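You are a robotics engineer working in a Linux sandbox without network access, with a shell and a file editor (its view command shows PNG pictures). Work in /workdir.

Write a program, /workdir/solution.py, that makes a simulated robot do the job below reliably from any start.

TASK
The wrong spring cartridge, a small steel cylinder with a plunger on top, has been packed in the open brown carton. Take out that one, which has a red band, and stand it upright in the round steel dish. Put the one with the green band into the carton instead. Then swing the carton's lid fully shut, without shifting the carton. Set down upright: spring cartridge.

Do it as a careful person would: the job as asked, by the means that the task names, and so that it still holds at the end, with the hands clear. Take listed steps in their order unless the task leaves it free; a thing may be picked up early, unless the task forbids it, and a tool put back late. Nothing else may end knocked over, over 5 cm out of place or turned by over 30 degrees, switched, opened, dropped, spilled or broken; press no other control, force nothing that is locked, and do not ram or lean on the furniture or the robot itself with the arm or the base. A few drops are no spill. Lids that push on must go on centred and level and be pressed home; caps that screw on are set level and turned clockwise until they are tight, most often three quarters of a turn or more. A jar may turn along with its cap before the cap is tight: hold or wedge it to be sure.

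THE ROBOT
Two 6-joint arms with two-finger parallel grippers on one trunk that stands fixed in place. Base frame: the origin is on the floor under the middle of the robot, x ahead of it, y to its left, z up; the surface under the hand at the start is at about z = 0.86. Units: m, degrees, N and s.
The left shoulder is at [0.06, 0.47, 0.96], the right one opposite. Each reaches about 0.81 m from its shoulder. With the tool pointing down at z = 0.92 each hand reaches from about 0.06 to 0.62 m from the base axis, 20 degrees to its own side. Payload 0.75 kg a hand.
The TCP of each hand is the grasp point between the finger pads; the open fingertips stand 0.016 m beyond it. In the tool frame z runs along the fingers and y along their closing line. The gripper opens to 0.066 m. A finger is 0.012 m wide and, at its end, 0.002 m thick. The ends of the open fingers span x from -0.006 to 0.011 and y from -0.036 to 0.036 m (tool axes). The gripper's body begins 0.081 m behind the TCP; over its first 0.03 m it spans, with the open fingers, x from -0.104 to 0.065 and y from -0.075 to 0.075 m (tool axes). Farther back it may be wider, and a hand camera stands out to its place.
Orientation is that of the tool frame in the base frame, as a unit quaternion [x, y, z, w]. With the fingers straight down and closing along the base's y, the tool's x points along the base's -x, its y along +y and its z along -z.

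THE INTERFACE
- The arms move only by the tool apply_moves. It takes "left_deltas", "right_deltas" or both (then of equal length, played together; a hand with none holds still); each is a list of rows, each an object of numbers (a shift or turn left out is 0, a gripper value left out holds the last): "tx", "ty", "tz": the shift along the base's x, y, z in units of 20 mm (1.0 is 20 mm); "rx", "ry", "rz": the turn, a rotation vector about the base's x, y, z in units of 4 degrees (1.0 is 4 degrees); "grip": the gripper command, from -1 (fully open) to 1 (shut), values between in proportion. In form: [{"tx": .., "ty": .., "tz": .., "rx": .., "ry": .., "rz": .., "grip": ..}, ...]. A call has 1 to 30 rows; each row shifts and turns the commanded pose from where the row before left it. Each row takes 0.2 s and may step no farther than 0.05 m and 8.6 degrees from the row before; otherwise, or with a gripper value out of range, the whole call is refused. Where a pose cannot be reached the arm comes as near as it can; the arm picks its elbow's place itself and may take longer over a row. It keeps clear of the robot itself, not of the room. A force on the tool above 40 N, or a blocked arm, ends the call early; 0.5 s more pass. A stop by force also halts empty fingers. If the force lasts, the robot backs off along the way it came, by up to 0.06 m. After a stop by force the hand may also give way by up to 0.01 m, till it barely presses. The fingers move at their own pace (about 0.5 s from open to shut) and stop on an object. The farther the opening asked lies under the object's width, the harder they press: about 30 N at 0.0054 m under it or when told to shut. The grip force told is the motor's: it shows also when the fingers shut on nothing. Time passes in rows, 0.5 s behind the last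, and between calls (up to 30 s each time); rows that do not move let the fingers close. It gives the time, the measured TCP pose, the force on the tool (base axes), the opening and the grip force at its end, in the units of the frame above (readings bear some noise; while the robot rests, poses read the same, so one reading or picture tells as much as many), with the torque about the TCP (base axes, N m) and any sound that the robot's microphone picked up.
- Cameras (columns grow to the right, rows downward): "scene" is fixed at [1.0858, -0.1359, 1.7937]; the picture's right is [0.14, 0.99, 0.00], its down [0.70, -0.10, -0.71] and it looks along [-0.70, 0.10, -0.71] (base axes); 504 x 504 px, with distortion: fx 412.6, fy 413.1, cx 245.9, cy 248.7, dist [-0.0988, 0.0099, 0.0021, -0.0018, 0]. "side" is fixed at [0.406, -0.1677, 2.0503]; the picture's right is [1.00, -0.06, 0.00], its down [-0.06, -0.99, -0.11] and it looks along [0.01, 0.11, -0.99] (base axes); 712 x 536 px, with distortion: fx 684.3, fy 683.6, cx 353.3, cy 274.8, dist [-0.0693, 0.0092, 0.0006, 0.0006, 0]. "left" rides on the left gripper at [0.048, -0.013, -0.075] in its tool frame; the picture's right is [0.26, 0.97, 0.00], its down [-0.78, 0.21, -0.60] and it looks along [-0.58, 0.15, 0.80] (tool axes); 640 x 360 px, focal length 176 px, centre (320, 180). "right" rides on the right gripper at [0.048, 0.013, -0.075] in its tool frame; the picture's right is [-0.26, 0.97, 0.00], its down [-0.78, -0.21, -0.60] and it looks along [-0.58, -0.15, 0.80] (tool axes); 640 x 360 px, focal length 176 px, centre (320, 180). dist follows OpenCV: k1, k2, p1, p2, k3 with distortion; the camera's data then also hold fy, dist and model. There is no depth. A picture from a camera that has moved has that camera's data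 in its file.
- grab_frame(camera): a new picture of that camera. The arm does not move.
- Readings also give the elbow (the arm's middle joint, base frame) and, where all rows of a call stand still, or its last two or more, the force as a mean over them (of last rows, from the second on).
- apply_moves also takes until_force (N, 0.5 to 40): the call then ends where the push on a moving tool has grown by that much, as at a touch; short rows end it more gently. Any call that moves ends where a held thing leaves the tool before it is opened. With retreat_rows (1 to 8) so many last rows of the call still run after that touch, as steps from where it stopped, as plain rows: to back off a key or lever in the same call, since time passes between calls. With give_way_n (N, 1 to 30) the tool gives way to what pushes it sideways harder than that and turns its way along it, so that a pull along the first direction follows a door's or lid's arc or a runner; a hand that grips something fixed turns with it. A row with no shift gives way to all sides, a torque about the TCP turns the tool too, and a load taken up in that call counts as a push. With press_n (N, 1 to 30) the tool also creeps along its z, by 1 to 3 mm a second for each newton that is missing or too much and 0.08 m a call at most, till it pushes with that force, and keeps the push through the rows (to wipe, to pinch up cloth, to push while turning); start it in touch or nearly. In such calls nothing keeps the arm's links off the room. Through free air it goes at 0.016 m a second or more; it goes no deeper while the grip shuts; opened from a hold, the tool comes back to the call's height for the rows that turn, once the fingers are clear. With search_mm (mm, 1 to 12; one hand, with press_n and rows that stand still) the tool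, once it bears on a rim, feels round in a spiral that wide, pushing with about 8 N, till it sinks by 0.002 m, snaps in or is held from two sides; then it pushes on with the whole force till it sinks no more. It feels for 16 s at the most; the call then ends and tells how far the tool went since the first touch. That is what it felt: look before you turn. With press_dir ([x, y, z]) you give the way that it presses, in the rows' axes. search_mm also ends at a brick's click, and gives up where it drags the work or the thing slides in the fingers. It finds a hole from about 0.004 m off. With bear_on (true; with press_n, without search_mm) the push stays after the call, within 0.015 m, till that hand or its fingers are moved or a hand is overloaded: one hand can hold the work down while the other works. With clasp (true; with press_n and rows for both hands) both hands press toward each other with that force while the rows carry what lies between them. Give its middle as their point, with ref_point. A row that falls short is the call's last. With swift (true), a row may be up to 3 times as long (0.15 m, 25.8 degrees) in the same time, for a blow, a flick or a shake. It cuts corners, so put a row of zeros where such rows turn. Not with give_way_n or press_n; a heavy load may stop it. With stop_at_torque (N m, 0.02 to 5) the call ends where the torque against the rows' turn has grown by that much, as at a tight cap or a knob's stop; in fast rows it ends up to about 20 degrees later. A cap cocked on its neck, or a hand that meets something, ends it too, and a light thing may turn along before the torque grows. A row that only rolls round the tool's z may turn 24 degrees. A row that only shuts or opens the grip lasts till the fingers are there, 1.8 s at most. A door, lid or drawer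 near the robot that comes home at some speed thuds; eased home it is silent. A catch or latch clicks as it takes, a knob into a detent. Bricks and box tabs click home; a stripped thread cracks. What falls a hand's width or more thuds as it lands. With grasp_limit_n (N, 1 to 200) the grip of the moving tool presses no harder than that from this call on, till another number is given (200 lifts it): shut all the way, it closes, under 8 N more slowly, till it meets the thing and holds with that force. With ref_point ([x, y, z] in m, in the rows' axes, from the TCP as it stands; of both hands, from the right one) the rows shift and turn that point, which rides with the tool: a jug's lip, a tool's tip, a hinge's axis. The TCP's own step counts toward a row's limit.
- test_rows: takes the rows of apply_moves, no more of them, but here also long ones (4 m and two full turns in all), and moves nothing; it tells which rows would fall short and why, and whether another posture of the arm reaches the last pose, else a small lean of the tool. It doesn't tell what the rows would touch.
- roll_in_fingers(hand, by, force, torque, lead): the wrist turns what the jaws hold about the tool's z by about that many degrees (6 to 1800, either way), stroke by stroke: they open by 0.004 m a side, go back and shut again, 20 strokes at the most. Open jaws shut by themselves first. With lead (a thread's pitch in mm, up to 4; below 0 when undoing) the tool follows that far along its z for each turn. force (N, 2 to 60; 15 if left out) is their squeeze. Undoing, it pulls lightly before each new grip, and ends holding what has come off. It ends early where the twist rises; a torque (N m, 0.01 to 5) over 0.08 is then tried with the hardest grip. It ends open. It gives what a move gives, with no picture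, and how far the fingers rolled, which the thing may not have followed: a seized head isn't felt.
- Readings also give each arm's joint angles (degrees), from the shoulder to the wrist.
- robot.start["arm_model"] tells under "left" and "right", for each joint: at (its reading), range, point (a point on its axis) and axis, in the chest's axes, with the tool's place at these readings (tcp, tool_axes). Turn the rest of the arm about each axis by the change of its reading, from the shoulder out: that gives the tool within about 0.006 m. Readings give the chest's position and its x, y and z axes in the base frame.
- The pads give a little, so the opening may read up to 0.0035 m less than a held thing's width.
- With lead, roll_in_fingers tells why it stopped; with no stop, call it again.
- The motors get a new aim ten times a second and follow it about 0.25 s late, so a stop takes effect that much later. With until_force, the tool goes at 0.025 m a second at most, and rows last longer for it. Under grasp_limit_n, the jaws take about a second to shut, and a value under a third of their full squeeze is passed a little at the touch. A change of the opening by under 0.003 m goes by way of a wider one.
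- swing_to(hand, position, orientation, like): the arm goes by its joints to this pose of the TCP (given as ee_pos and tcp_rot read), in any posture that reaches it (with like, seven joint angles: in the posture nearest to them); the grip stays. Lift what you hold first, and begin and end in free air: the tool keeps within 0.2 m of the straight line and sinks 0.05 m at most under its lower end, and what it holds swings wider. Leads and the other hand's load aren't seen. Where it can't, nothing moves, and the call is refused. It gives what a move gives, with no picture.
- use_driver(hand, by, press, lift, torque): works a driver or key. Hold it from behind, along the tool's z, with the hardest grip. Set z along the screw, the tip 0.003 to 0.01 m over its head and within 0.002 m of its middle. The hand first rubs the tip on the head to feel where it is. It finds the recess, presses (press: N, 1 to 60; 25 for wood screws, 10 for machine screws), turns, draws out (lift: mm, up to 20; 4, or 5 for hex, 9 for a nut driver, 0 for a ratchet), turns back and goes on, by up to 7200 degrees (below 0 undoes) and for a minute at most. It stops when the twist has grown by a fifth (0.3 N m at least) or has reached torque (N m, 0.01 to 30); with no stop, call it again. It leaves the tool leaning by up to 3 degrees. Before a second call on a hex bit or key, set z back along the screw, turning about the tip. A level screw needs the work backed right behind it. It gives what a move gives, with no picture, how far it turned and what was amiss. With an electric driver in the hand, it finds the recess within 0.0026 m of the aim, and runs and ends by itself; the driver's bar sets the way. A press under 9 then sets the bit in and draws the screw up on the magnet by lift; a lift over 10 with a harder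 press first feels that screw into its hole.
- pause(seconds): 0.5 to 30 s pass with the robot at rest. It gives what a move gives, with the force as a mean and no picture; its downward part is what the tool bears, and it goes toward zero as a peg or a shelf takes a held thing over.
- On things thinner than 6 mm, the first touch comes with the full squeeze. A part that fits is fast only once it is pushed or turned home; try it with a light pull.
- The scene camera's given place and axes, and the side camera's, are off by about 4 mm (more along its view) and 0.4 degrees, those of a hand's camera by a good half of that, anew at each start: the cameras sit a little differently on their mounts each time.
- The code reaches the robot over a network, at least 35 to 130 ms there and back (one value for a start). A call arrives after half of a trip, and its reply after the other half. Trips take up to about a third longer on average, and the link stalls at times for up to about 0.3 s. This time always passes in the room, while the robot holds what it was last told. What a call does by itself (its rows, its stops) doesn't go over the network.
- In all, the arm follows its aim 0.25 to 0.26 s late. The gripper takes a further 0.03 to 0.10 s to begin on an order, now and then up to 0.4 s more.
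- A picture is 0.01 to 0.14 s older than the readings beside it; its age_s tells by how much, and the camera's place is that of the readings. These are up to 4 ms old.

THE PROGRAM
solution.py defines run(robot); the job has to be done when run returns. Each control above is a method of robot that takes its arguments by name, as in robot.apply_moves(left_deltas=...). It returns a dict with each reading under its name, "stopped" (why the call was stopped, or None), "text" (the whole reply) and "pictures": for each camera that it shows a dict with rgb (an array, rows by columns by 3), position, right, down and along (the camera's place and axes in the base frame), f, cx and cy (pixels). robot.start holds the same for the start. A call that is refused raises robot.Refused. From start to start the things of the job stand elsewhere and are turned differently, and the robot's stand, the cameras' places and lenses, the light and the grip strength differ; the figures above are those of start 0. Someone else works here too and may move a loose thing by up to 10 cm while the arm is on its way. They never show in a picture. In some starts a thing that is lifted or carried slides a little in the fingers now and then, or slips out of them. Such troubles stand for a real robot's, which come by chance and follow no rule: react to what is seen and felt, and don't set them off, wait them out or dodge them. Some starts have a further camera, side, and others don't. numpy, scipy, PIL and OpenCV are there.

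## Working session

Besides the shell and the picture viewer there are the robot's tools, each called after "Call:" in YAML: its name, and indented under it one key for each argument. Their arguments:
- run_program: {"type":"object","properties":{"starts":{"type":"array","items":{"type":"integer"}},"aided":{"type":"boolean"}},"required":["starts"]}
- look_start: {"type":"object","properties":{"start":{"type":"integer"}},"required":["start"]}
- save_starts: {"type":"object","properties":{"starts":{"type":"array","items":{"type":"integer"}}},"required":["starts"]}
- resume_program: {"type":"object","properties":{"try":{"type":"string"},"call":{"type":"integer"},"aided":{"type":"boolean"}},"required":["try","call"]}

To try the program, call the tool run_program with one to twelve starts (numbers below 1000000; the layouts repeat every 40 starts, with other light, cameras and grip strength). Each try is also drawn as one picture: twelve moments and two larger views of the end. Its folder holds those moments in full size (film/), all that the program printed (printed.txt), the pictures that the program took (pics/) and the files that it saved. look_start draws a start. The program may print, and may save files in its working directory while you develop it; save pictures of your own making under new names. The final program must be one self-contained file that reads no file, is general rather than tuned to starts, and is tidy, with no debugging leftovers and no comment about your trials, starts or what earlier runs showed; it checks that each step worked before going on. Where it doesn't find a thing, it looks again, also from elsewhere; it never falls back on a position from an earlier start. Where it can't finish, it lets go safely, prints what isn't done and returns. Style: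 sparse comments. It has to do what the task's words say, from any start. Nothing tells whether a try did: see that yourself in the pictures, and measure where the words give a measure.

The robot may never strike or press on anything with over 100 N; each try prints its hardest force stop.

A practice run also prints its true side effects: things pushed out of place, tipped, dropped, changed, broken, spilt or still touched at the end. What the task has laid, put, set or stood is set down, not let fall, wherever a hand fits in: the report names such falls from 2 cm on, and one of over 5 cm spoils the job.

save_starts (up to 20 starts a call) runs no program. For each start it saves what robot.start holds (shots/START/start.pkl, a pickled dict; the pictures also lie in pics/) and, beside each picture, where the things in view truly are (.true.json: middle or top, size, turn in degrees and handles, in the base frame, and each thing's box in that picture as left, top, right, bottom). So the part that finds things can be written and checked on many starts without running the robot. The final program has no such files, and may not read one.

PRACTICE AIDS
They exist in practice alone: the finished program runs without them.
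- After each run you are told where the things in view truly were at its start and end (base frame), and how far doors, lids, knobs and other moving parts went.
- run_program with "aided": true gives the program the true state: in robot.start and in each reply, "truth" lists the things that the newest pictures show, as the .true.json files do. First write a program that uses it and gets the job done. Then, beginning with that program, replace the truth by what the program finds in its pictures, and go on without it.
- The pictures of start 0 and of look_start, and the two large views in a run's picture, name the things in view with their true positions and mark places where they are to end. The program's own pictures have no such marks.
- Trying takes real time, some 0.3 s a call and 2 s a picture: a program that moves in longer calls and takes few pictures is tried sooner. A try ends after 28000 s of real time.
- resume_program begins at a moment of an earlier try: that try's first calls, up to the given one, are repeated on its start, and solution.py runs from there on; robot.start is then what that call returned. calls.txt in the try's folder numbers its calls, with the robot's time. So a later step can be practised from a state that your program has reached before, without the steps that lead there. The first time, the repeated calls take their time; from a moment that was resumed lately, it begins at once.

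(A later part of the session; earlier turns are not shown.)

Call:
run_program:
  starts: [640,641,642,643,644,645,646,647,648,649]

```text
start 640: the program ran to its end; ended at 275 s after 192 calls; force stops 0; side effects: none; picture: runs/043_start640/film.png
truly, at the start (base frame, m): spring cartridge middle [0.5, -0.099, 0.876], turned -90.0 degrees; dish top [0.494, -0.302, 0.874], turned -1.0 degrees; spring cartridge middle [0.364, -0.324, 0.873], turned -138.0 degrees; parts carton middle [0.5, -0.1, 0.916], turned 0.0 degrees; carton lid middle [0.5, 0.011, 1.054], turned to 110.1 degrees (shut 0.0, open 175.0); cartridge plunger middle [0.364, -0.324, 0.892], slid to -0.0 (shut 0.0, open 0.009); steel parts dish middle [0.494, -0.302, 0.881], turned -1.0 degrees; tester power switch middle [0.578, 0.57, 0.895], turned to -35.0 degrees (shut -35.0, open 35.0); gauge spindle middle [0.639, 0.235, 0.998], slid to -0.0 (shut 0.0, open 0.03)
truly, at the end (base frame, m): spring cartridge middle [0.493, -0.3, 0.887], turned -88.0 degrees; dish top [0.494, -0.302, 0.874], turned -1.0 degrees; parts carton middle [0.5, -0.1, 0.916], turned 0.0 degrees; carton lid middle [0.5, -0.101, 0.972], turned to -0.0 degrees (shut 0.0, open 175.0); cartridge plunger middle [0.493, -0.3, 0.906], slid to -0.0 (shut 0.0, open 0.009); steel parts dish middle [0.494, -0.302, 0.881], turned -1.0 degrees; tester power switch middle [0.578, 0.57, 0.895], turned to -35.0 degrees (shut -35.0, open 35.0); gauge spindle middle [0.639, 0.235, 0.998], slid to -0.0 (shut 0.0, open 0.03)
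truly, parts that move: carton lid turns from 0 (shut) to 175 (open) degrees: 110.1 at the start, -0 to 110.2 on the way, -0 at the end; cartridge plunger slides from 0 (shut) to 9 (open) mm: -0 at the start, -0 to -0 on the way, -0 at the end; tester power switch turns from -35 (shut) to 35 (open) degrees: -35 at the start, -35 to -35 on the way, -35 at the end; gauge spindle slides from 0 (shut) to 30 (open) mm: -0 at the start, -0 to -0 on the way, -0 at the end; carton tuck flap turns from -4 (shut) to 35 (open) degrees: -4 at the start, -4 to 0.7 on the way, -0.6 at the end; lifting lever turns from 0 (shut) to 30 (open) degrees: 0 at the start, 0 to 0 on the way, 0 at the end; bagged adjusting bolt top turns from 0 (shut) to 70 (open) degrees: 0.3 at the start, 0.3 to 0.3 on the way, 0.3 at the end
Done.

start 641: the program ran to its end; ended at 261 s after 168 calls; force stops 0; side effects: none; picture: runs/043_start641/film.png
truly, at the start (base frame, m): spring cartridge middle [0.45, 0.051, 0.876], turned -90.0 degrees; dish top [0.47, -0.15, 0.874], turned -90.0 degrees; spring cartridge middle [0.24, -0.209, 0.873], turned 157.0 degrees; parts carton middle [0.45, 0.05, 0.916], turned 0.0 degrees; carton lid middle [0.45, 0.161, 1.054], turned to 110.1 degrees (shut 0.0, open 175.0); carton tuck flap middle [0.45, 0.177, 1.128], turned to -4.0 degrees (shut -4.0, open 35.0); lifting lever middle [0.579, 0.321, 1.044], turned to 0.0 degrees (shut 0.0, open 30.0); gauge zero key middle [0.579, 0.385, 0.985], slid to -0.0 (shut 0.0, open 0.002); gauge spindle middle [0.589, 0.385, 0.998], slid to -0.0 (shut 0.0, open 0.03); sample key middle [0.52, 0.52, 0.888], slid to -0.0 (shut 0.0, open 0.002); tare key middle [0.52, 0.546, 0.888], slid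 to -0.0 (shut 0.0, open 0.002); cartridge plunger middle [0.24, -0.209, 0.892], slid to -0.0 (shut 0.0, open 0.009); height gauge middle [0.615, 0.385, 0.967], turned -90.0 degrees; counting scale middle [0.61, 0.57, 0.886], turned -90.0 degrees; bagged timing belt middle [0.627, -0.458, 0.865], turned 6.0 degrees
truly, at the end (base frame, m): spring cartridge middle [0.471, -0.151, 0.887], turned -85.0 degrees; dish top [0.47, -0.15, 0.874], turned -90.0 degrees; parts carton middle [0.45, 0.049, 0.916], turned 0.0 degrees; carton lid middle [0.45, 0.048, 0.972], turned to -0.0 degrees (shut 0.0, open 175.0); lifting lever middle [0.579, 0.321, 1.044], turned to 0.0 degrees (shut 0.0, open 30.0); gauge zero key middle [0.579, 0.385, 0.985], slid to -0.0 (shut 0.0, open 0.002); gauge spindle middle [0.589, 0.385, 0.998], slid to -0.0 (shut 0.0, open 0.03); sample key middle [0.52, 0.52, 0.888], slid to -0.0 (shut 0.0, open 0.002); tare key middle [0.52, 0.546, 0.888], slid to -0.0 (shut 0.0, open 0.002); height gauge middle [0.615, 0.385, 0.967], turned -90.0 degrees; counting scale middle [0.61, 0.57, 0.886], turned -90.0 degrees; bagged timing belt middle [0.627, -0.458, 0.865], turned 6.0 degrees; cartridge plunger middle [0.471, -0.151, 0.906], slid to -0.0 (shut 0.0, open 0.009)
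truly, parts that move: carton lid turns from 0 (shut) to 175 (open) degrees: 110.1 at the start, -0 to 110.2 on the way, -0 at the end; carton tuck flap turns from -4 (shut) to 35 (open) degrees: -4 at the start, -4 to 0.5 on the way, -0.6 at the end; lifting lever turns from 0 (shut) to 30 (open) degrees: 0 at the start, 0 to 0 on the way, 0 at the end; gauge zero key slides from 0 (shut) to 2 (open) mm: -0 at the start, -0 to -0 on the way, -0 at the end; gauge spindle slides from 0 (shut) to 30 (open) mm: -0 at the start, -0 to -0 on the way, -0 at the end; sample key slides from 0 (shut) to 2 (open) mm: -0 at the start, -0 to -0 on the way, -0 at the end; tare key slides from 0 (shut) to 2 (open) mm: -0 at the start, -0 to -0 on the way, -0 at the end; cartridge plunger slides from 0 (shut) to 9 (open) mm: -0 at the start, -0 to -0 on the way, -0 at the end
Done.

start 642: the program ran to its end; ended at 331 s after 233 calls; force stops 0; side effects: none; picture: runs/043_start642/film.png
truly, at the start (base frame, m): spring cartridge middle [0.45, -0.049, 0.876], turned -90.0 degrees; dish top [0.43, -0.332, 0.874], turned 23.0 degrees; spring cartridge middle [0.419, -0.188, 0.873], turned -140.0 degrees; parts carton middle [0.45, -0.05, 0.916], turned 0.0 degrees; carton lid middle [0.45, 0.061, 1.054], turned to 110.1 degrees (shut 0.0, open 175.0); steel parts dish middle [0.43, -0.332, 0.881], turned 23.0 degrees; tare key middle [0.52, 0.446, 0.888], slid to -0.0 (shut 0.0, open 0.002); sample key middle [0.52, 0.42, 0.888], slid to -0.0 (shut 0.0, open 0.002); gauge spindle middle [0.589, 0.285, 0.998], slid to -0.0 (shut 0.0, open 0.03); tester power switch middle [0.528, 0.62, 0.895], turned to -35.0 degrees (shut -35.0, open 35.0);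 lifting lever middle [0.579, 0.221, 1.044], turned to 0.0 degrees (shut 0.0, open 30.0); cartridge plunger middle [0.419, -0.188, 0.892], slid to -0.0 (shut 0.0, open 0.009); counting scale middle [0.61, 0.47, 0.886], turned -90.0 degrees; carton tuck flap middle [0.45, 0.077, 1.128], turned to -4.0 degrees (shut -4.0, open 35.0); bagged timing belt middle [0.62, -0.43, 0.865], turned 16.0 degrees; height gauge middle [0.615, 0.285, 0.967], turned -90.0 degrees
truly, at the end (base frame, m): spring cartridge middle [0.43, -0.333, 0.887], turned -90.0 degrees; dish top [0.43, -0.332, 0.874], turned 23.0 degrees; parts carton middle [0.45, -0.05, 0.916], turned 0.0 degrees; carton lid middle [0.45, -0.051, 0.972], turned to -0.0 degrees (shut 0.0, open 175.0); cartridge plunger middle [0.43, -0.333, 0.906], slid to -0.0 (shut 0.0, open 0.009); steel parts dish middle [0.43, -0.332, 0.881], turned 23.0 degrees; tare key middle [0.52, 0.446, 0.888], slid to -0.0 (shut 0.0, open 0.002); sample key middle [0.52, 0.42, 0.888], slid to -0.0 (shut 0.0, open 0.002); gauge spindle middle [0.589, 0.285, 0.998], slid to -0.0 (shut 0.0, open 0.03); tester power switch middle [0.528, 0.62, 0.895], turned to -35.0 degrees (shut -35.0, open 35.0); lifting lever middle [0.579, 0.221, 1.044], turned to 0.0 degrees (shut 0.0, open 30.0); counting scale middle [0.61, 0.47, 0.886], turned -90.0 degrees; bagged timing belt middle [0.62, -0.43, 0.865], turned 16.0 degrees; height gauge middle [0.615, 0.285, 0.967], turned -90.0 degrees; bagged timing belt middle [0.616, -0.358, 0.867], turned -11.0 degrees; bagged timing belt middle [0.627, -0.558, 0.865], turned 6.0 degrees
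truly, parts that move: carton lid turns from 0 (shut) to 175 (open) degrees: 110.1 at the start, -0 to 110.3 on the way, -0 at the end; tare key slides from 0 (shut) to 2 (open) mm: -0 at the start, -0 to -0 on the way, -0 at the end; sample key slides from 0 (shut) to 2 (open) mm: -0 at the start, -0 to -0 on the way, -0 at the end; gauge spindle slides from 0 (shut) to 30 (open) mm: -0 at the start, -0 to -0 on the way, -0 at the end; tester power switch turns from -35 (shut) to 35 (open) degrees: -35 at the start, -35 to -35 on the way, -35 at the end; lifting lever turns from 0 (shut) to 30 (open) degrees: 0 at the start, 0 to 0 on the way, 0 at the end; cartridge plunger slides from 0 (shut) to 9 (open) mm: -0 at the start, -0 to -0 on the way, -0 at the end; carton tuck flap turns from -4 (shut) to 35 (open) degrees: -4 at the start, -4 to 0.7 on the way, -0.6 at the end
Trying again: the cartridge slipped out of the fingers.
Trying again: stopped in row 2 (right hand): the held thing left the tool; the commanded pose is now the measured one.
Done.

start 643: the program ran to its end; ended at 261 s after 175 calls; force stops 0; side effects: none; picture: runs/043_start643/film.png
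truly, at the start (base frame, m): spring cartridge middle [0.5, -0.049, 0.876], turned -90.0 degrees; dish top [0.471, -0.35, 0.874], turned -154.0 degrees; spring cartridge middle [0.285, -0.15, 0.873], turned 137.0 degrees; parts carton middle [0.5, -0.05, 0.916], turned 0.0 degrees; carton lid middle [0.5, 0.061, 1.054], turned to 110.1 degrees (shut 0.0, open 175.0); steel parts dish middle [0.471, -0.35, 0.881], turned -154.0 degrees; tare key middle [0.57, 0.446, 0.888], slid to -0.0 (shut 0.0, open 0.002); sample key middle [0.57, 0.42, 0.888], slid to -0.0 (shut 0.0, open 0.002); tester power switch middle [0.578, 0.62, 0.895], turned to -35.0 degrees (shut -35.0, open 35.0); gauge zero key middle [0.629, 0.285, 0.985], slid to -0.0 (shut 0.0, open 0.002); cartridge plunger middle [0.285, -0.15, 0.892], slid to -0.0 (shut 0.0, open 0.009); gauge spindle middle [0.639, 0.285, 0.998], slid to -0.0 (shut 0.0, open 0.03); lifting lever middle [0.629, 0.221, 1.044], turned to 0.0 degrees (shut 0.0, open 30.0); carton tuck flap middle [0.5, 0.077, 1.128], turned to -4.0 degrees (shut -4.0, open 35.0)
truly, at the end (base frame, m): spring cartridge middle [0.472, -0.35, 0.887], turned -86.0 degrees; dish top [0.471, -0.35, 0.874], turned -154.0 degrees; parts carton middle [0.5, -0.05, 0.916], turned 0.0 degrees; carton lid middle [0.5, -0.051, 0.972], turned to -0.0 degrees (shut 0.0, open 175.0); cartridge plunger middle [0.472, -0.35, 0.906], slid to -0.0 (shut 0.0, open 0.009); steel parts dish middle [0.471, -0.35, 0.881], turned -154.0 degrees; tare key middle [0.57, 0.446, 0.888], slid to -0.0 (shut 0.0, open 0.002); sample key middle [0.57, 0.42, 0.888], slid to -0.0 (shut 0.0, open 0.002); tester power switch middle [0.578, 0.62, 0.895], turned to -35.0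 degrees (shut -35.0, open 35.0); gauge zero key middle [0.629, 0.285, 0.985], slid to -0.0 (shut 0.0, open 0.002); gauge spindle middle [0.639, 0.285, 0.998], slid to -0.0 (shut 0.0, open 0.03); lifting lever middle [0.629, 0.221, 1.044], turned to 0.0 degrees (shut 0.0, open 30.0); counting scale middle [0.66, 0.47, 0.886], turned -90.0 degrees
truly, parts that move: carton lid turns from 0 (shut) to 175 (open) degrees: 110.1 at the start, -0 to 110.2 on the way, -0 at the end; tare key slides from 0 (shut) to 2 (open) mm: -0 at the start, -0 to -0 on the way, -0 at the end; sample key slides from 0 (shut) to 2 (open) mm: -0 at the start, -0 to -0 on the way, -0 at the end; tester power switch turns from -35 (shut) to 35 (open) degrees: -35 at the start, -35 to -35 on the way, -35 at the end; gauge zero key slides from 0 (shut) to 2 (open) mm: -0 at the start, -0 to -0 on the way, -0 at the end; cartridge plunger slides from 0 (shut) to 9 (open) mm: -0 at the start, -0 to -0 on the way, -0 at the end; gauge spindle slides from 0 (shut) to 30 (open) mm: -0 at the start, -0 to -0 on the way, -0 at the end; lifting lever turns from 0 (shut) to 30 (open) degrees: 0 at the start, 0 to 0 on the way, 0 at the end
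Trying again: the cartridge is out of sight.
Done.

start 644: the program ran to its end; ended at 897 s after 535 calls; force stops 1, the hardest at 40 N; side effects: spring cartridge tipped; spring cartridge was dropped, not set down; spring cartridge was let fall 17 cm into its place; picture: runs/043_start644/film.png
truly, at the start (base frame, m): spring cartridge middle [0.45, 0.001, 0.876], turned -90.0 degrees; dish top [0.444, -0.221, 0.874], turned 71.0 degrees; spring cartridge middle [0.297, -0.122, 0.873], turned 32.0 degrees; parts carton middle [0.45, 0.0, 0.916], turned 0.0 degrees; carton lid middle [0.45, 0.111, 1.054], turned to 110.1 degrees (shut 0.0, open 175.0); sample key middle [0.52, 0.47, 0.888], slid to -0.0 (shut 0.0, open 0.002); tare key middle [0.52, 0.496, 0.888], slid to -0.0 (shut 0.0, open 0.002); gauge zero key middle [0.579, 0.335, 0.985], slid to -0.0 (shut 0.0, open 0.002); gauge spindle middle [0.589, 0.335, 0.998], slid to -0.0 (shut 0.0, open 0.03); lifting lever middle [0.579, 0.271, 1.044], turned to 0.0 degrees (shut 0.0, open 30.0); carton tuck flap middle [0.45, 0.127, 1.128], turned to -4.0 degrees (shut -4.0, open 35.0); tester power switch middle [0.528, 0.67, 0.895], turned to -35.0 degrees (shut -35.0, open 35.0); steel parts dish middle [0.444, -0.221, 0.881], turned 71.0 degrees; counting scale middle [0.61, 0.52, 0.886], turned -90.0 degrees; height gauge middle [0.615, 0.335, 0.967], turned -90.0 degrees; cartridge plunger middle [0.297, -0.122, 0.892], slid to -0.0 (shut 0.0, open 0.009)
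truly, at the end (base frame, m): spring cartridge middle [0.354, -0.04, 0.875], turned -102.0 degrees; dish top [0.444, -0.221, 0.874], turned 71.0 degrees; spring cartridge middle [0.297, -0.122, 0.873], turned 32.0 degrees; parts carton middle [0.448, 0.0, 0.916], turned 0.0 degrees; carton lid middle [0.449, 0.112, 1.053], turned to 110.7 degrees (shut 0.0, open 175.0); sample key middle [0.52, 0.47, 0.888], slid to -0.0 (shut 0.0, open 0.002); tare key middle [0.52, 0.496, 0.888], slid to -0.0 (shut 0.0, open 0.002); gauge zero key middle [0.579, 0.335, 0.985], slid to -0.0 (shut 0.0, open 0.002); gauge spindle middle [0.589, 0.335, 0.998], slid to -0.0 (shut 0.0, open 0.03); lifting lever middle [0.579, 0.271, 1.044], turned to 0.0 degrees (shut 0.0, open 30.0); carton tuck flap middle [0.449, 0.128, 1.128], turned to -4.0 degrees (shut -4.0, open 35.0); steel parts dish middle [0.444, -0.221, 0.881], turned 71.0 degrees; tester power switch middle [0.528, 0.67, 0.895], turned to -35.0 degrees (shut -35.0, open 35.0); counting scale middle [0.61, 0.52, 0.886], turned -90.0 degrees; height gauge middle [0.615, 0.335, 0.967], turned -90.0 degrees; cartridge plunger middle [0.297, -0.122, 0.892], slid to -0.0 (shut 0.0, open 0.009)
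truly, parts that move: carton lid turns from 0 (shut) to 175 (open) degrees: 110.1 at the start, 110.1 to 110.7 on the way, 110.7 at the end; sample key slides from 0 (shut) to 2 (open) mm: -0 at the start, -0 to -0 on the way, -0 at the end; tare key slides from 0 (shut) to 2 (open) mm: -0 at the start, -0 to -0 on the way, -0 at the end; gauge zero key slides from 0 (shut) to 2 (open) mm: -0 at the start, -0 to -0 on the way, -0 at the end; gauge spindle slides from 0 (shut) to 30 (open) mm: -0 at the start, -0 to -0 on the way, -0 at the end; lifting lever turns from 0 (shut) to 30 (open) degrees: 0 at the start, 0 to 0 on the way, 0 at the end; carton tuck flap turns from -4 (shut) to 35 (open) degrees: -4 at the start, -4 to -4 on the way, -4 at the end; tester power switch turns from -35 (shut) to 35 (open) degrees: -35 at the start, -35 to -35 on the way, -35 at the end
Trying again: the cartridge slipped out of the fingers.
Trying again: stopped in row 2 (right hand): the held thing left the tool; the commanded pose is now the measured one.
Trying again: the cartridge slipped out of the fingers.
Trying again: the cartridge slipped out of the fingers.
Trying again: stopped in row 2 (right hand): the force on the tool passed its limit at 40 N (the readings are from after the stop); the commanded pose is now the measured one.
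Giving up: no hand can get at the red cartridge.
Not done: stand the red cartridge in the dish; stand the green cartridge in the carton; check that the red one still stands in the dish; shut the lid.

start 645: the program ran to its end; ended at 283 s after 162 calls; force stops 0; side effects: none; picture: runs/043_start645/film.png
truly, at the start (base frame, m): spring cartridge middle [0.55, 0.051, 0.876], turned -90.0 degrees; dish top [0.553, -0.142, 0.874], turned -77.0 degrees; spring cartridge middle [0.357, -0.235, 0.873], turned -18.0 degrees; parts carton middle [0.55, 0.05, 0.916], turned 0.0 degrees; carton lid middle [0.55, 0.161, 1.054], turned to 110.1 degrees (shut 0.0, open 175.0); cartridge plunger middle [0.357, -0.235, 0.892], slid to -0.0 (shut 0.0, open 0.009); carton tuck flap middle [0.55, 0.177, 1.128], turned to -4.0 degrees (shut -4.0, open 35.0); lifting lever middle [0.679, 0.321, 1.044], turned to 0.0 degrees (shut 0.0, open 30.0); gauge zero key middle [0.679, 0.385, 0.985], slid to -0.0 (shut 0.0, open 0.002); gauge spindle middle [0.689, 0.385, 0.998], slid to -0.0 (shut 0.0, open 0.03)
truly, at the end (base frame, m): spring cartridge middle [0.641, 0.084, 0.876], turned -98.0 degrees; dish top [0.553, -0.142, 0.874], turned -77.0 degrees; spring cartridge middle [0.357, -0.235, 0.873], turned -18.0 degrees; parts carton middle [0.549, 0.049, 0.916], turned 0.0 degrees; carton lid middle [0.549, 0.161, 1.053], turned to 110.4 degrees (shut 0.0, open 175.0); cartridge plunger middle [0.357, -0.235, 0.892], slid to -0.0 (shut 0.0, open 0.009); carton tuck flap middle [0.549, 0.177, 1.128], turned to -4.0 degrees (shut -4.0, open 35.0); lifting lever middle [0.679, 0.321, 1.044], turned to 0.0 degrees (shut 0.0, open 30.0);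 gauge zero key middle [0.679, 0.385, 0.985], slid to -0.0 (shut 0.0, open 0.002); gauge spindle middle [0.689, 0.385, 0.998], slid to -0.0 (shut 0.0, open 0.03)
truly, parts that move: carton lid turns from 0 (shut) to 175 (open) degrees: 110.1 at the start, 110.1 to 110.4 on the way, 110.4 at the end; cartridge plunger slides from 0 (shut) to 9 (open) mm: -0 at the start, -0 to -0 on the way, -0 at the end; carton tuck flap turns from -4 (shut) to 35 (open) degrees: -4 at the start, -4 to -4 on the way, -4 at the end; lifting lever turns from 0 (shut) to 30 (open) degrees: 0 at the start, 0 to 0 on the way, 0 at the end; gauge zero key slides from 0 (shut) to 2 (open) mm: -0 at the start, -0 to -0 on the way, -0 at the end; gauge spindle slides from 0 (shut) to 30 (open) mm: -0 at the start, -0 to -0 on the way, -0 at the end; bagged adjusting bolt top turns from 0 (shut) to 70 (open) degrees: 0.3 at the start, 0.3 to 0.3 on the way, 0.3 at the end
Trying again: the cartridge is out of sight.
Giving up: no hand can get at the red cartridge.
Not done: stand the red cartridge in the dish; stand the green cartridge in the carton; check that the red one still stands in the dish; shut the lid.

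start 646: the program ran to its end; ended at 260 s after 171 calls; force stops 0; side effects: none; picture: runs/043_start646/film.png
truly, at the start (base frame, m): spring cartridge middle [0.45, -0.049, 0.876], turned -90.0 degrees; dish top [0.421, -0.332, 0.874], turned -159.0 degrees; spring cartridge middle [0.282, -0.134, 0.873], turned 150.0 degrees; parts carton middle [0.45, -0.05, 0.916], turned 0.0 degrees; carton lid middle [0.45, 0.061, 1.054], turned to 110.1 degrees (shut 0.0, open 175.0); steel parts dish middle [0.421, -0.332, 0.881], turned -159.0 degrees; tare key middle [0.52, 0.446, 0.888], slid to -0.0 (shut 0.0, open 0.002); sample key middle [0.52, 0.42, 0.888], slid to -0.0 (shut 0.0, open 0.002); gauge zero key middle [0.579, 0.285, 0.985], slid to -0.0 (shut 0.0, open 0.002); gauge spindle middle [0.589, 0.285, 0.998], slid to -0.0 (shut 0.0, open 0.03); tester power switch middle [0.528, 0.62, 0.895], turned to -35.0 degrees (shut -35.0, open 35.0); lifting lever middle [0.579, 0.221, 1.044], turned to 0.0 degrees (shut 0.0, open 30.0); counting scale middle [0.61, 0.47, 0.886], turned -90.0 degrees; carton tuck flap middle [0.45, 0.077, 1.128], turned to -4.0 degrees (shut -4.0, open 35.0); cartridge plunger middle [0.282, -0.134, 0.892], slid to -0.0 (shut 0.0, open 0.009); bagged timing belt middle [0.62, -0.43, 0.865], turned 16.0 degrees
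truly, at the end (base frame, m): spring cartridge middle [0.419, -0.33, 0.887], turned -88.0 degrees; dish top [0.421, -0.332, 0.874], turned -159.0 degrees; parts carton middle [0.45, -0.05, 0.916], turned 0.0 degrees; carton lid middle [0.45, -0.051, 0.972], turned to -0.0 degrees (shut 0.0, open 175.0); cartridge plunger middle [0.419, -0.33, 0.906], slid to -0.0 (shut 0.0, open 0.009); steel parts dish middle [0.421, -0.332, 0.881], turned -159.0 degrees; tare key middle [0.52, 0.446, 0.888], slid to -0.0 (shut 0.0, open 0.002); sample key middle [0.52, 0.42, 0.888], slid to -0.0 (shut 0.0, open 0.002); gauge zero key middle [0.579, 0.285, 0.985], slid to -0.0 (shut 0.0, open 0.002); tester power switch middle [0.528, 0.62, 0.895], turned to -35.0 degrees (shut -35.0, open 35.0); gauge spindle middle [0.589, 0.285, 0.998], slid to -0.0 (shut 0.0, open 0.03); lifting lever middle [0.579, 0.221, 1.044], turned to 0.0 degrees (shut 0.0, open 30.0); counting scale middle [0.61, 0.47, 0.886], turned -90.0 degrees; bagged timing belt middle [0.62, -0.43, 0.865], turned 16.0 degrees; height gauge middle [0.615, 0.285, 0.967], turned -90.0 degrees; sensor tester middle [0.61, 0.67, 0.9], turned -90.0 degrees
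truly, parts that move: carton lid turns from 0 (shut) to 175 (open) degrees: 110.1 at the start, -0 to 110.2 on the way, -0 at the end; tare key slides from 0 (shut) to 2 (open) mm: -0 at the start, -0 to -0 on the way, -0 at the end; sample key slides from 0 (shut) to 2 (open) mm: -0 at the start, -0 to -0 on the way, -0 at the end; gauge zero key slides from 0 (shut) to 2 (open) mm: -0 at the start, -0 to -0 on the way, -0 at the end; gauge spindle slides from 0 (shut) to 30 (open) mm: -0 at the start, -0 to -0 on the way, -0 at the end; tester power switch turns from -35 (shut) to 35 (open) degrees: -35 at the start, -35 to -35 on the way, -35 at the end; lifting lever turns from 0 (shut) to 30 (open) degrees: 0 at the start, 0 to 0 on the way, 0 at the end; carton tuck flap turns from -4 (shut) to 35 (open) degrees: -4 at the start, -4 to 0.5 on the way, -0.6 at the end
Done.

start 647: the program ran to its end; ended at 140 s after 93 calls; force stops 2, the hardest at 40 N; side effects: spring cartridge was dropped, not set down; picture: runs/043_start647/film.png
truly, at the start (base frame, m): spring cartridge middle [0.45, 0.051, 0.876], turned -90.0 degrees; dish top [0.453, -0.201, 0.874], turned 6.0 degrees; spring cartridge middle [0.315, -0.242, 0.873], turned 52.0 degrees; parts carton middle [0.45, 0.05, 0.916], turned 0.0 degrees; carton lid middle [0.45, 0.161, 1.054], turned to 110.1 degrees (shut 0.0, open 175.0); carton tuck flap middle [0.45, 0.177, 1.128], turned to -4.0 degrees (shut -4.0, open 35.0); lifting lever middle [0.579, 0.321, 1.044], turned to 0.0 degrees (shut 0.0, open 30.0); gauge zero key middle [0.579, 0.385, 0.985], slid to -0.0 (shut 0.0, open 0.002); gauge spindle middle [0.589, 0.385, 0.998], slid to -0.0 (shut 0.0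, open 0.03); cartridge plunger middle [0.315, -0.242, 0.892], slid to -0.0 (shut 0.0, open 0.009); height gauge middle [0.615, 0.385, 0.967], turned -90.0 degrees; steel parts dish middle [0.453, -0.201, 0.881], turned 6.0 degrees; counting scale middle [0.61, 0.57, 0.886], turned -90.0 degrees; tester power switch middle [0.528, 0.72, 0.895], turned to -35.0 degrees (shut -35.0, open 35.0); bagged timing belt middle [0.627, -0.458, 0.865], turned 6.0 degrees
truly, at the end (base frame, m): spring cartridge middle [0.525, 0.002, 0.876], turned -96.0 degrees; dish top [0.453, -0.201, 0.874], turned 6.0 degrees; spring cartridge middle [0.315, -0.242, 0.873], turned 52.0 degrees; parts carton middle [0.447, 0.046, 0.916], turned 0.0 degrees; carton lid middle [0.447, 0.159, 1.053], turned to 111.9 degrees (shut 0.0, open 175.0); carton tuck flap middle [0.447, 0.177, 1.127], turned to -4.0 degrees (shut -4.0, open 35.0); lifting lever middle [0.579, 0.321, 1.044], turned to 0.0 degrees (shut 0.0, open 30.0); gauge zero key middle [0.579, 0.385, 0.985], slid to -0.0 (shut 0.0, open 0.002); gauge spindle middle [0.589, 0.385, 0.998], slid to -0.0 (shut 0.0, open 0.03); cartridge plunger middle [0.315, -0.242, 0.892], slid to -0.0 (shut 0.0, open 0.009); height gauge middle [0.615, 0.385, 0.967], turned -90.0 degrees; steel parts dish middle [0.453, -0.201, 0.881], turned 6.0 degrees; counting scale middle [0.61, 0.57, 0.886], turned -90.0 degrees; tester power switch middle [0.528, 0.72, 0.895], turned to -35.0 degrees (shut -35.0, open 35.0); bagged timing belt middle [0.627, -0.458, 0.865], turned 6.0 degrees
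truly, parts that move: carton lid turns from 0 (shut) to 175 (open) degrees: 110.1 at the start, 110.1 to 111.9 on the way, 111.9 at the end; carton tuck flap turns from -4 (shut) to 35 (open) degrees: -4 at the start, -4 to -4 on the way, -4 at the end; lifting lever turns from 0 (shut) to 30 (open) degrees: 0 at the start, 0 to 0 on the way, 0 at the end; gauge zero key slides from 0 (shut) to 2 (open) mm: -0 at the start, -0 to -0 on the way, -0 at the end; gauge spindle slides from 0 (shut) to 30 (open) mm: -0 at the start, -0 to -0 on the way, -0 at the end; cartridge plunger slides from 0 (shut) to 9 (open) mm: -0 at the start, -0 to 4.5 on the way, -0 at the end; tester power switch turns from -35 (shut) to 35 (open) degrees: -35 at the start, -35 to -35 on the way, -35 at the end; bagged adjusting bolt top turns from 0 (shut) to 70 (open) degrees: 0.3 at the start, 0.3 to 0.3 on the way, 0.3 at the end
Trying again: stopped in row 2 (right hand): the force on the tool passed its limit at 40 N (the readings are from after the stop); the commanded pose is now the measured one.
Trying again: stopped in row 3 (right hand): the force on the tool passed its limit at 40 N (the readings are from after the stop); the commanded pose is now the measured one.
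Trying again: the cartridge slipped out of the fingers.
Trying again: stopped in row 1 (right hand): the held thing left the tool; the commanded pose is now the measured one.
Trying again: the cartridge is out of sight.
Giving up: no hand can get at the red cartridge.
Not done: stand the red cartridge in the dish; stand the green cartridge in the carton; check that the red one still stands in the dish; shut the lid.

start 648: the program ran to its end; ended at 276 s after 186 calls; force stops 0; side effects: none; picture: runs/043_start648/film.png
truly, at the start (base frame, m): spring cartridge middle [0.5, -0.049, 0.876], turned -90.0 degrees; dish top [0.435, -0.354, 0.874], turned 170.0 degrees; spring cartridge middle [0.416, -0.164, 0.873], turned -157.0 degrees; parts carton middle [0.5, -0.05, 0.916], turned 0.0 degrees; carton lid middle [0.5, 0.061, 1.054], turned to 110.1 degrees (shut 0.0, open 175.0); steel parts dish middle [0.435, -0.354, 0.881], turned 170.0 degrees; tare key middle [0.57, 0.446, 0.888], slid to -0.0 (shut 0.0, open 0.002); sample key middle [0.57, 0.42, 0.888], slid to -0.0 (shut 0.0, open 0.002); tester power switch middle [0.578, 0.62, 0.895], turned to -35.0 degrees (shut -35.0, open 35.0); gauge zero key middle [0.629, 0.285, 0.985], slid to -0.0 (shut 0.0, open 0.002); gauge spindle middle [0.639, 0.285, 0.998], slid to -0.0 (shut 0.0, open 0.03); cartridge plunger middle [0.416, -0.164, 0.892], slid to -0.0 (shut 0.0, open 0.009); lifting lever middle [0.629, 0.221, 1.044], turned to 0.0 degrees (shut 0.0, open 30.0); carton tuck flap middle [0.5, 0.077, 1.128], turned to -4.0 degrees (shut -4.0, open 35.0)
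truly, at the end (base frame, m): spring cartridge middle [0.434, -0.352, 0.887], turned -92.0 degrees; dish top [0.435, -0.354, 0.874], turned 171.0 degrees; parts carton middle [0.5, -0.05, 0.916], turned 0.0 degrees; carton lid middle [0.5, -0.051, 0.972], turned to -0.0 degrees (shut 0.0, open 175.0); cartridge plunger middle [0.434, -0.352, 0.906], slid to -0.0 (shut 0.0, open 0.009); steel parts dish middle [0.435, -0.354, 0.881], turned 171.0 degrees; tare key middle [0.57, 0.446, 0.888], slid to -0.0 (shut 0.0, open 0.002); sample key middle [0.57, 0.42, 0.888], slid to -0.0 (shut 0.0, open 0.002); tester power switch middle [0.578, 0.62, 0.895], turned to -35.0 degrees (shut -35.0, open 35.0); gauge zero key middle [0.629, 0.285, 0.985], slid to -0.0 (shut 0.0, open 0.002); gauge spindle middle [0.639, 0.285, 0.998], slid to -0.0 (shut 0.0, open 0.03); lifting lever middle [0.629, 0.221, 1.044], turned to 0.0 degrees (shut 0.0, open 30.0); counting scale middle [0.66, 0.47, 0.886], turned -90.0 degrees
truly, parts that move: carton lid turns from 0 (shut) to 175 (open) degrees: 110.1 at the start, -0 to 110.2 on the way, -0 at the end; tare key slides from 0 (shut) to 2 (open) mm: -0 at the start, -0 to -0 on the way, -0 at the end; sample key slides from 0 (shut) to 2 (open) mm: -0 at the start, -0 to -0 on the way, -0 at the end; tester power switch turns from -35 (shut) to 35 (open) degrees: -35 at the start, -35 to -35 on the way, -35 at the end; gauge zero key slides from 0 (shut) to 2 (open) mm: -0 at the start, -0 to -0 on the way, -0 at the end; gauge spindle slides from 0 (shut) to 30 (open) mm: -0 at the start, -0 to -0 on the way, -0 at the end; cartridge plunger slides from 0 (shut) to 9 (open) mm: -0 at the start, -0 to -0 on the way, -0 at the end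; lifting lever turns from 0 (shut) to 30 (open) degrees: 0 at the start, 0 to 0 on the way, 0 at the end
Done.

start 649: the program ran to its end; ended at 289 s after 206 calls; force stops 2, the hardest at 40 N; side effects: none; picture: runs/043_start649/film.png
truly, at the start (base frame, m): spring cartridge middle [0.5, 0.001, 0.876], turned -90.0 degrees; dish top [0.493, -0.283, 0.874], turned -67.0 degrees; spring cartridge middle [0.344, -0.227, 0.873], turned 22.0 degrees; parts carton middle [0.5, 0.0, 0.916], turned 0.0 degrees; carton lid middle [0.5, 0.111, 1.054], turned to 110.1 degrees (shut 0.0, open 175.0); cartridge plunger middle [0.344, -0.227, 0.892], slid to -0.0 (shut 0.0, open 0.009); steel parts dish middle [0.493, -0.283, 0.881], turned -67.0 degrees; gauge zero key middle [0.629, 0.335, 0.985], slid to -0.0 (shut 0.0, open 0.002); carton tuck flap middle [0.5, 0.127, 1.128], turned to -4.0 degrees (shut -4.0, open 35.0); gauge spindle middle [0.639, 0.335, 0.998], slid to -0.0 (shut 0.0, open 0.03); lifting lever middle [0.629, 0.271, 1.044], turned to 0.0 degrees (shut 0.0, open 30.0); tester power switch middle [0.578, 0.67, 0.895], turned to -35.0 degrees (shut -35.0, open 35.0)
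truly, at the end (base frame, m): spring cartridge middle [0.494, -0.282, 0.887], turned -88.0 degrees; dish top [0.493, -0.283, 0.874], turned -67.0 degrees; parts carton middle [0.5, -0.001, 0.916], turned 0.0 degrees; carton lid middle [0.5, -0.002, 0.972], turned to -0.0 degrees (shut 0.0, open 175.0); cartridge plunger middle [0.494, -0.282, 0.906], slid to -0.0 (shut 0.0, open 0.009); steel parts dish middle [0.493, -0.283, 0.881], turned -67.0 degrees; gauge zero key middle [0.629, 0.335, 0.985], slid to -0.0 (shut 0.0, open 0.002); gauge spindle middle [0.639, 0.335, 0.998], slid to -0.0 (shut 0.0, open 0.03); lifting lever middle [0.629, 0.271, 1.044], turned to 0.0 degrees (shut 0.0, open 30.0); tester power switch middle [0.578, 0.67, 0.895], turned to -35.0 degrees (shut -35.0, open 35.0)
truly, parts that move: carton lid turns from 0 (shut) to 175 (open) degrees: 110.1 at the start, -0 to 110.6 on the way, -0 at the end; cartridge plunger slides from 0 (shut) to 9 (open) mm: -0 at the start, -0 to -0 on the way, -0 at the end; gauge zero key slides from 0 (shut) to 2 (open) mm: -0 at the start, -0 to -0 on the way, -0 at the end; carton tuck flap turns from -4 (shut) to 35 (open) degrees: -4 at the start, -4 to 1 on the way, -0.6 at the end; gauge spindle slides from 0 (shut) to 30 (open) mm: -0 at the start, -0 to -0 on the way, -0 at the end; lifting lever turns from 0 (shut) to 30 (open) degrees: 0 at the start, 0 to 0 on the way, 0 at the end; tester power switch turns from -35 (shut) to 35 (open) degrees: -35 at the start, -35 to -35 on the way, -35 at the end; bagged adjusting bolt top turns from 0 (shut) to 70 (open) degrees: 0.3 at the start, 0.3 to 0.3 on the way, 0.3 at the end
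Trying again: stopped in row 2 (right hand): the force on the tool passed its limit at 40 N (the readings are from after the stop); the commanded pose is now the measured one.
Trying again: stopped in row 2 (right hand): the force on the tool passed its limit at 40 N (the readings are from after the stop); the commanded pose is now the measured one.
Done.
```

```bash
cd /workdir && cat src/a_base.py src/c_plan.py
```

```text
"""Swap the spring cartridge in the carton for the right one, then shut the lid.

A pose is (x, y, z, yaw, lean, tilt) of the TCP; the carton is (x, y, yaw, lid angle). Units: m and degrees.
"""
import itertools
import re
from functools import partial
from types import SimpleNamespace

import cv2
import numpy as np
from scipy.spatial.transform import Rotation

TABLE, FAR = 0.86, 9.0
UP = np.array([0.0, 0.0, 1.0])

# Carton: half length, half width, height, card thickness, lid length. The hinge is on its +y side.
HX, HY, HIGH, CARD, LID = 0.119, 0.0825, 0.112, 0.003, 0.166
DISH_RADIUS, DISH_HIGH, DISH_INNER, DISH_FLOOR = 0.075, 0.042, 0.063, 0.014
# Cartridge: the height of its middle, standing and lying; from there, its band, and (radius, from, to) of its
# hexagonal foot, its body, and the plunger's stem and head.
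STANDING, LYING, BODY, BAND = 0.016, 0.012, 0.011, (0.001, 0.006)
SHAPE = ((0.013, -STANDING, -0.009), (BODY, -0.009, 0.011), (0.0036, 0.011, 0.0215), (0.0065, 0.0215, 0.024))
RESTING = [UP] + [np.array([0.996 * np.cos(a), 0.996 * np.sin(a), -0.09]) for a in np.radians(range(0, 360, 15))]

SHOULDER = {'left': np.array([0.06, 0.47, 0.96]), 'right': np.array([0.06, -0.47, 0.96])}
UPPER_ARM, FOREARM, WRIST, MAX_GAP, OPEN = 0.3058, 0.3, 0.2, 0.066, 0.046
# Tool frame: where a held cartridge's middle belongs, the fingertips, the camera, a place in its clear view.
PINCH, TIP, CAMERA, SIGHT = np.array([[0.0025, 0, 0.013], [0.0025, 0, 0.016], [0.048, 0, -0.075], [0.005, 0, 0.17]])
# A cartridge is held by its body or, where room is short, this much higher by the plunger's head.
HOLDS = (0.0, 0.017)
# Poses are rated by the room round the hand, up to ROOM, less costs, as for each degree that a cartridge is set askew.
# What is lacking to TIGHT counts thrice.
ROOM, TIGHT, SLANT_COST = 0.02, 0.004, 6e-4
# The way down to a cartridge or its place has about so many levels, this far apart.
TOP, LEVEL = 9, 0.015
# How far off a hand may be (shifts and turns) at a first look and at a later one; its sag per reach squared.
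WIDE, NARROW, SAG = (0.012, 0.012, 0.004, 3, 3, 3), (0.003, 0.003, 0.002, 1, 1, 1), 0.075
LEANS, TILTS = np.arange(-48, 49, 4), (-12, -6, 0, 6, 12)


class Setback(Exception):
    """A step went wrong and is worth another try."""


class Failed(Exception):
    """The job can't be finished."""


def first(entry):
    return entry[0]


def unit(v):
    return v / np.maximum(np.linalg.norm(v, axis=-1, keepdims=True), 1e-9)


def turn(axis, degrees):
    return Rotation.from_euler(axis, degrees, degrees=True).as_matrix()


def tool_axes(angles):
    """All zero is fingers down. Lean swings their tips out toward the heading yaw, tilt swings them sideways."""
    return turn('ZYX', np.asarray(angles) * (1, -1, 1)) * (-1, 1, -1)


def grid(*ranges):
    return np.stack(np.meshgrid(*ranges, indexing='ij'), -1).reshape(-1, len(ranges))


def box_points(low, high, step=11):
    """Points along the edges of a box."""
    points = grid(*[np.linspace(a, b, int(np.ceil((b - a) / step)) + 1) for a, b in zip(low, high)])
    return points[((points == low) | (points == high)).sum(1) >= 2]


def hand_points(hand, gap):
    """Points on the gripper's rail, body, cameras and fingers, in its tool frame. The last eight are its tips."""
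    parts = [box_points((-18, -75, -101), (18, 75, -75)),
             box_points((-38, -20, -135), (28, 20, -92), 22),
             box_points((-22, -30, -215), (22, 30, -135), 30),
             box_points((-8, -8, -8), (8, 8, 8), 16) @ turn('y', -36).T + (54, 13 if hand == 'right' else -13, -83),
             box_points((-21, -21, -13), (21, 21, 13), 14) @ turn('y', 25).T + (-83, 0, -117)]
    for z, low, high, thick in ((-58, -29, 26, 27), (-42, -26, 26, 25), (-28, -21, 21, 20), (-14, -15, 16, 14),
                                (1, -10, 12, 8), (16, -4, 8, 2)):
        parts.append([(x, side * (gap * 500 + y), z) for x in (low, high) for y in (0, thick) for side in (-1, 1)])
    return np.vstack(parts) / 1000


def box_distance(*beyond):
    """Signed distance from a box, given how far beyond its faces the points lie along each axis."""
    outside = np.sqrt(sum(np.maximum(b, 0) ** 2 for b in beyond))
    return outside + np.minimum(np.maximum.reduce(beyond), 0)


def clearance(points, world):
    """Least distance of each set of points from the carton's walls and lid, the dish and the idle cartridge.

    Beyond the walls, as seen from a set's last point, all counts as solid, so that no set can straddle them.
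    """
    x, y, z = np.moveaxis(carton_frame(points, world.carton).astype(np.float32), -1, 0)
    x, y, z = np.abs(x), y - HY, z - HIGH
    cos, sin = float(np.cos(np.radians(world.carton[3]))), float(np.sin(np.radians(world.carton[3])))
    along, inward = z * sin - y * cos, -z * cos - y * sin
    outward = box_distance(x - HX, np.abs(y + HY) - HY) + CARD / 2
    flaps = np.abs(inward - 0.012) - 0.012
    radius = np.linalg.norm(points[..., :2] - world.dish, axis=-1)

    def sheet(offset, side, backing):
        return np.abs(offset + backing * np.sign(side)) - backing - 0.7 * CARD

    lid = box_distance(x - HX, np.abs(along - LID / 2) - LID / 2, sheet(inward, inward.mean(-1, keepdims=True), 0.012))
    return np.minimum.reduce([
        box_distance(sheet(outward, outward[..., -1:], 1), z - CARD * (np.abs(x - HX) < 2 * CARD)),
        # A slight push near the hinge swings the lid far, so it is given a wider berth.
        np.minimum(lid, 1.4 * lid - 0.008),
        box_distance(x - 0.072, np.abs(along - 0.161) - CARD, flaps),
        box_distance(np.abs(x - 0.115) - CARD, np.abs(along - 0.085) - 0.068, flaps),
        box_distance(np.abs(radius - DISH_RADIUS + 0.006) - 0.006, z + HIGH - DISH_HIGH),
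        *(np.linalg.norm(points - middle, axis=-1) - 0.024 for middle in world.bystanders())]).min(-1)


def posture(hand, position, axes):
    """How far the arm stays inside its reach and its joints' ranges (10 degrees count as 0.01), and its forearm."""
    z = axes[..., 2]
    wrist = position - WRIST * z - SHOULDER[hand]
    span = np.linalg.norm(wrist, axis=-1, keepdims=True)
    out = unit(wrist * (1, 1, 0))
    bend = (UPPER_ARM ** 2 + span ** 2 - FOREARM ** 2) / (2 * UPPER_ARM * span)
    rise = np.arcsin(wrist[..., 2:] / span) + np.arccos(np.clip(bend, -1, 1))
    forearm = unit(wrist - UPPER_ARM * (np.cos(rise) * out + np.sin(rise) * UP))
    hinge = unit(np.cross(forearm, z))
    pitch, roll, twist = (np.degrees(np.arccos(np.clip((a * b).sum(-1), -1, 1)))
                          for a, b in ((forearm, z), (hinge, axes[..., 1]), (hinge, np.cross(UP, out))))
    bracket = 0.083 * z - 0.085 * axes[..., 0]
    to_forearm = np.linalg.norm(bracket - np.minimum((bracket * forearm).sum(-1, keepdims=True), 0) * forearm, axis=-1)
    margin = np.minimum.reduce([0.594 - span[..., 0], span[..., 0] - 0.2, to_forearm - 0.065,
                                (119 - pitch) / 1000, (pitch - 15) / 1000, (164 - roll) / 1000, (78 - twist) / 1000])
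    return margin, (SHOULDER[hand] + wrist)[:, None] - np.arange(0, 0.25, 0.03)[:, None] * forearm[:, None]


def rate(arm, poses, world, gap=OPEN, enough=ROOM):
    """The room round the hand, its load and the forearm at each pose, up to enough. Out of reach rates below zero."""
    axes = tool_axes(poses[:, 3:])
    margin, forearm = posture(arm.hand, poses[:, :3] - arm.shift, arm.twist.T @ axes)
    rating = np.where(margin < 0, 5 * margin - 0.03, 0.1 * np.minimum(margin - 0.01, 0))
    near = margin > -0.005
    frames, origins = axes[near].transpose(0, 2, 1), poses[near, None, :3]
    cloud = hand_points(arm.hand, gap) @ frames + origins
    height = cloud[..., 2] - TABLE - DISH_FLOOR * (np.linalg.norm(cloud[..., :2] - world.dish, axis=-1) < DISH_INNER)
    room = [clearance(cloud, world), clearance(forearm[near], world) - 0.03,
            height[:, :-8].min(1) + 0.005, 5 * height[:, -8:].min(1)]
    if arm.load is not None:
        room.append(clearance(np.array([arm.load.middle - 0.008 * arm.load.axis]) @ frames + origins, world) - 0.017)
    rating[near] += np.minimum(np.minimum.reduce(room), enough)
    return rating


def bearing(hand, point):
    x, y, _ = point - SHOULDER[hand]
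    return np.degrees(np.arctan2(y, x))


def farthest_shoulder(points):
    return np.maximum(*(np.linalg.norm(points - shoulder, axis=-1) for shoulder in SHOULDER.values()))


def trials(arm, spots, leans=LEANS, tilts=(0,)):
    """Poses at these spots, at all yaws that the wrist allows."""
    yaws = np.arange(-160, 161, 10)
    return np.vstack([grid(*spot[:, None], bearing(arm.hand, spot) + yaws, leans, tilts) for spot in spots])


def anchored(rows, anchor):
    """The hand's poses that bring the anchor (a point in its tool frame) to each row's place."""
    return np.c_[rows[:, :3] - tool_axes(rows[:, 3:]) @ anchor, rows[:, 3:]]


def strain(arm, pose):
    """A cost of stretching the arm, as its joints' friction then reads as a force that can stop it."""
    span = np.linalg.norm(pose[..., :3] - WRIST * tool_axes(pose[..., 3:])[..., 2] - SHOULDER[arm.hand], axis=-1)
    return (0.25 if arm.strained else 0.12) * np.maximum(span - 0.55, 0)


def roomiest(arm, world, rows, anchor, cost, spread=None):
    """The rating and the pose of the hand that is best at these trial poses of the anchor, or within spread of them."""
    def score(rows):
        scores = -cost(rows) - 1e-5 * np.abs(rows[:, 3] - arm.pose[3])
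        worth = scores >= scores.max() - 2 * ROOM
        poses = anchored(rows[worth], anchor)
        room = rate(arm, poses, world)
        shunned = sum((np.abs(poses - pose) < (0.03, 0.03, 0.01, 15, 10, 10)).all(1) for pose in world.shunned)
        scores[worth] += room + 2 * np.minimum(room - TIGHT, 0) - 0.003 * shunned - strain(arm, poses)
        return np.where(worth, scores, -np.inf)

    scores = score(rows)
    found = [(scores.max(), rows[np.argmax(scores)])]
    if spread is not None:
        found = [climb(score, rows[i], spread, 6, 80)[::-1] for i in peaks(rows[:, 3:], scores, 3, 25)]
    rating, row = max(found, key=first)
    pose = anchored(row[None], anchor)[0]
    return rating + strain(arm, pose), pose


def stance(axis):
    """The lean at which a cartridge stands upright that is held with this axis (tool frame)."""
    return np.degrees(np.arctan2(-axis[..., 0], -axis[..., 2]))


def way_out(arm, pose, world):
    """Poses from this one up to where even a load that has slid down clears the carton, each as roomy as it can be."""
    path = [pose]
    while path[-1][2] < TABLE + HIGH + (0.05 if arm.load is None else 0.075):
        last = path[-1]
        # A load near the bench's edge is drawn in over the bench.
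        inward = 0.025 * (arm.load is not None and len(path) > 1 and last[0] < world.carton[0] - HX)
        plain = last + (inward, 0, LEVEL, 0, 0, 0)
        if rate(arm, plain[None], world)[0] > ROOM - 1e-4:
            path.append(plain)
            continue
        sideways = (0,) if len(path) < 3 else (-0.005, 0, 0.005)
        steps = grid((-0.012, -0.006, -0.003, 0, 0.003, 0.006, 0.012), sideways, (LEVEL,),
                     (-5, 0, 5), (-3, 0, 3), (-2, 0, 2))
        effort = np.abs(steps) @ (0.04, 0.06, 0, 4e-5, 1.6e-4, 1.6e-4)
        steps[:, :3] = steps[:, :3] @ turn('z', last[3]).T
        path.append((last + steps)[np.argmax(rate(arm, last + steps, world) - effort)])


def between(corners):
    """Poses in short steps along the straight lines through the corners."""
    path = [corners[0]]
    for a, b in zip(corners, corners[1:]):
        count = int(max(np.linalg.norm((b - a)[:3]) / 0.03, np.linalg.norm((b - a)[3:]) / 7))
        path.extend(np.linspace(a, b, count + 2)[1:])


def route(arm, goal, world):
    """A clear way from the arm's pose to the goal: straight, or else round by the best pose between them."""
    start, gap = arm.pose, arm.gap + 0.003
    enough = rate(arm, np.array([start, goal]), world, gap).min() - 0.003
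    middle, shares = (start + goal) / 2, np.linspace(0, 1, 13)[1:, None, None]

    def score(vias):
        poses = np.concatenate([end + shares * (vias - end) for end in (start, goal)])
        rooms = rate(arm, poses.reshape(-1, 6), world, gap, 2 * ROOM).reshape(len(poses), -1)
        detour = np.abs(vias - middle) @ (0.02, 0.02, 0.02, 5e-5, 5e-5, 3e-4)
        return rooms.min(0) + rooms.mean(0) - detour - np.maximum(min(start[2], goal[2]) - vias[:, 2], 0)

    ways = []
    for spread in (0, 1, 2.5):
        path = between([start, goal])
        if spread:
            scatter = spread * np.array((0.05, 0.05, 0.04, 15, 12, 3))
            via = climb(score, middle + (0, 0, 0.03, 0, 0, 0), scatter, 6, 64)[0]
            path = between([start, via, via, goal])
        ways.append((rate(arm, path, world, gap).min(), path))
        if ways[-1][0] > enough:
            break
    room, path = max(ways, key=first)
    if room < min(enough, 0.01):
        raise Setback('there is no clear way')
    return path
```

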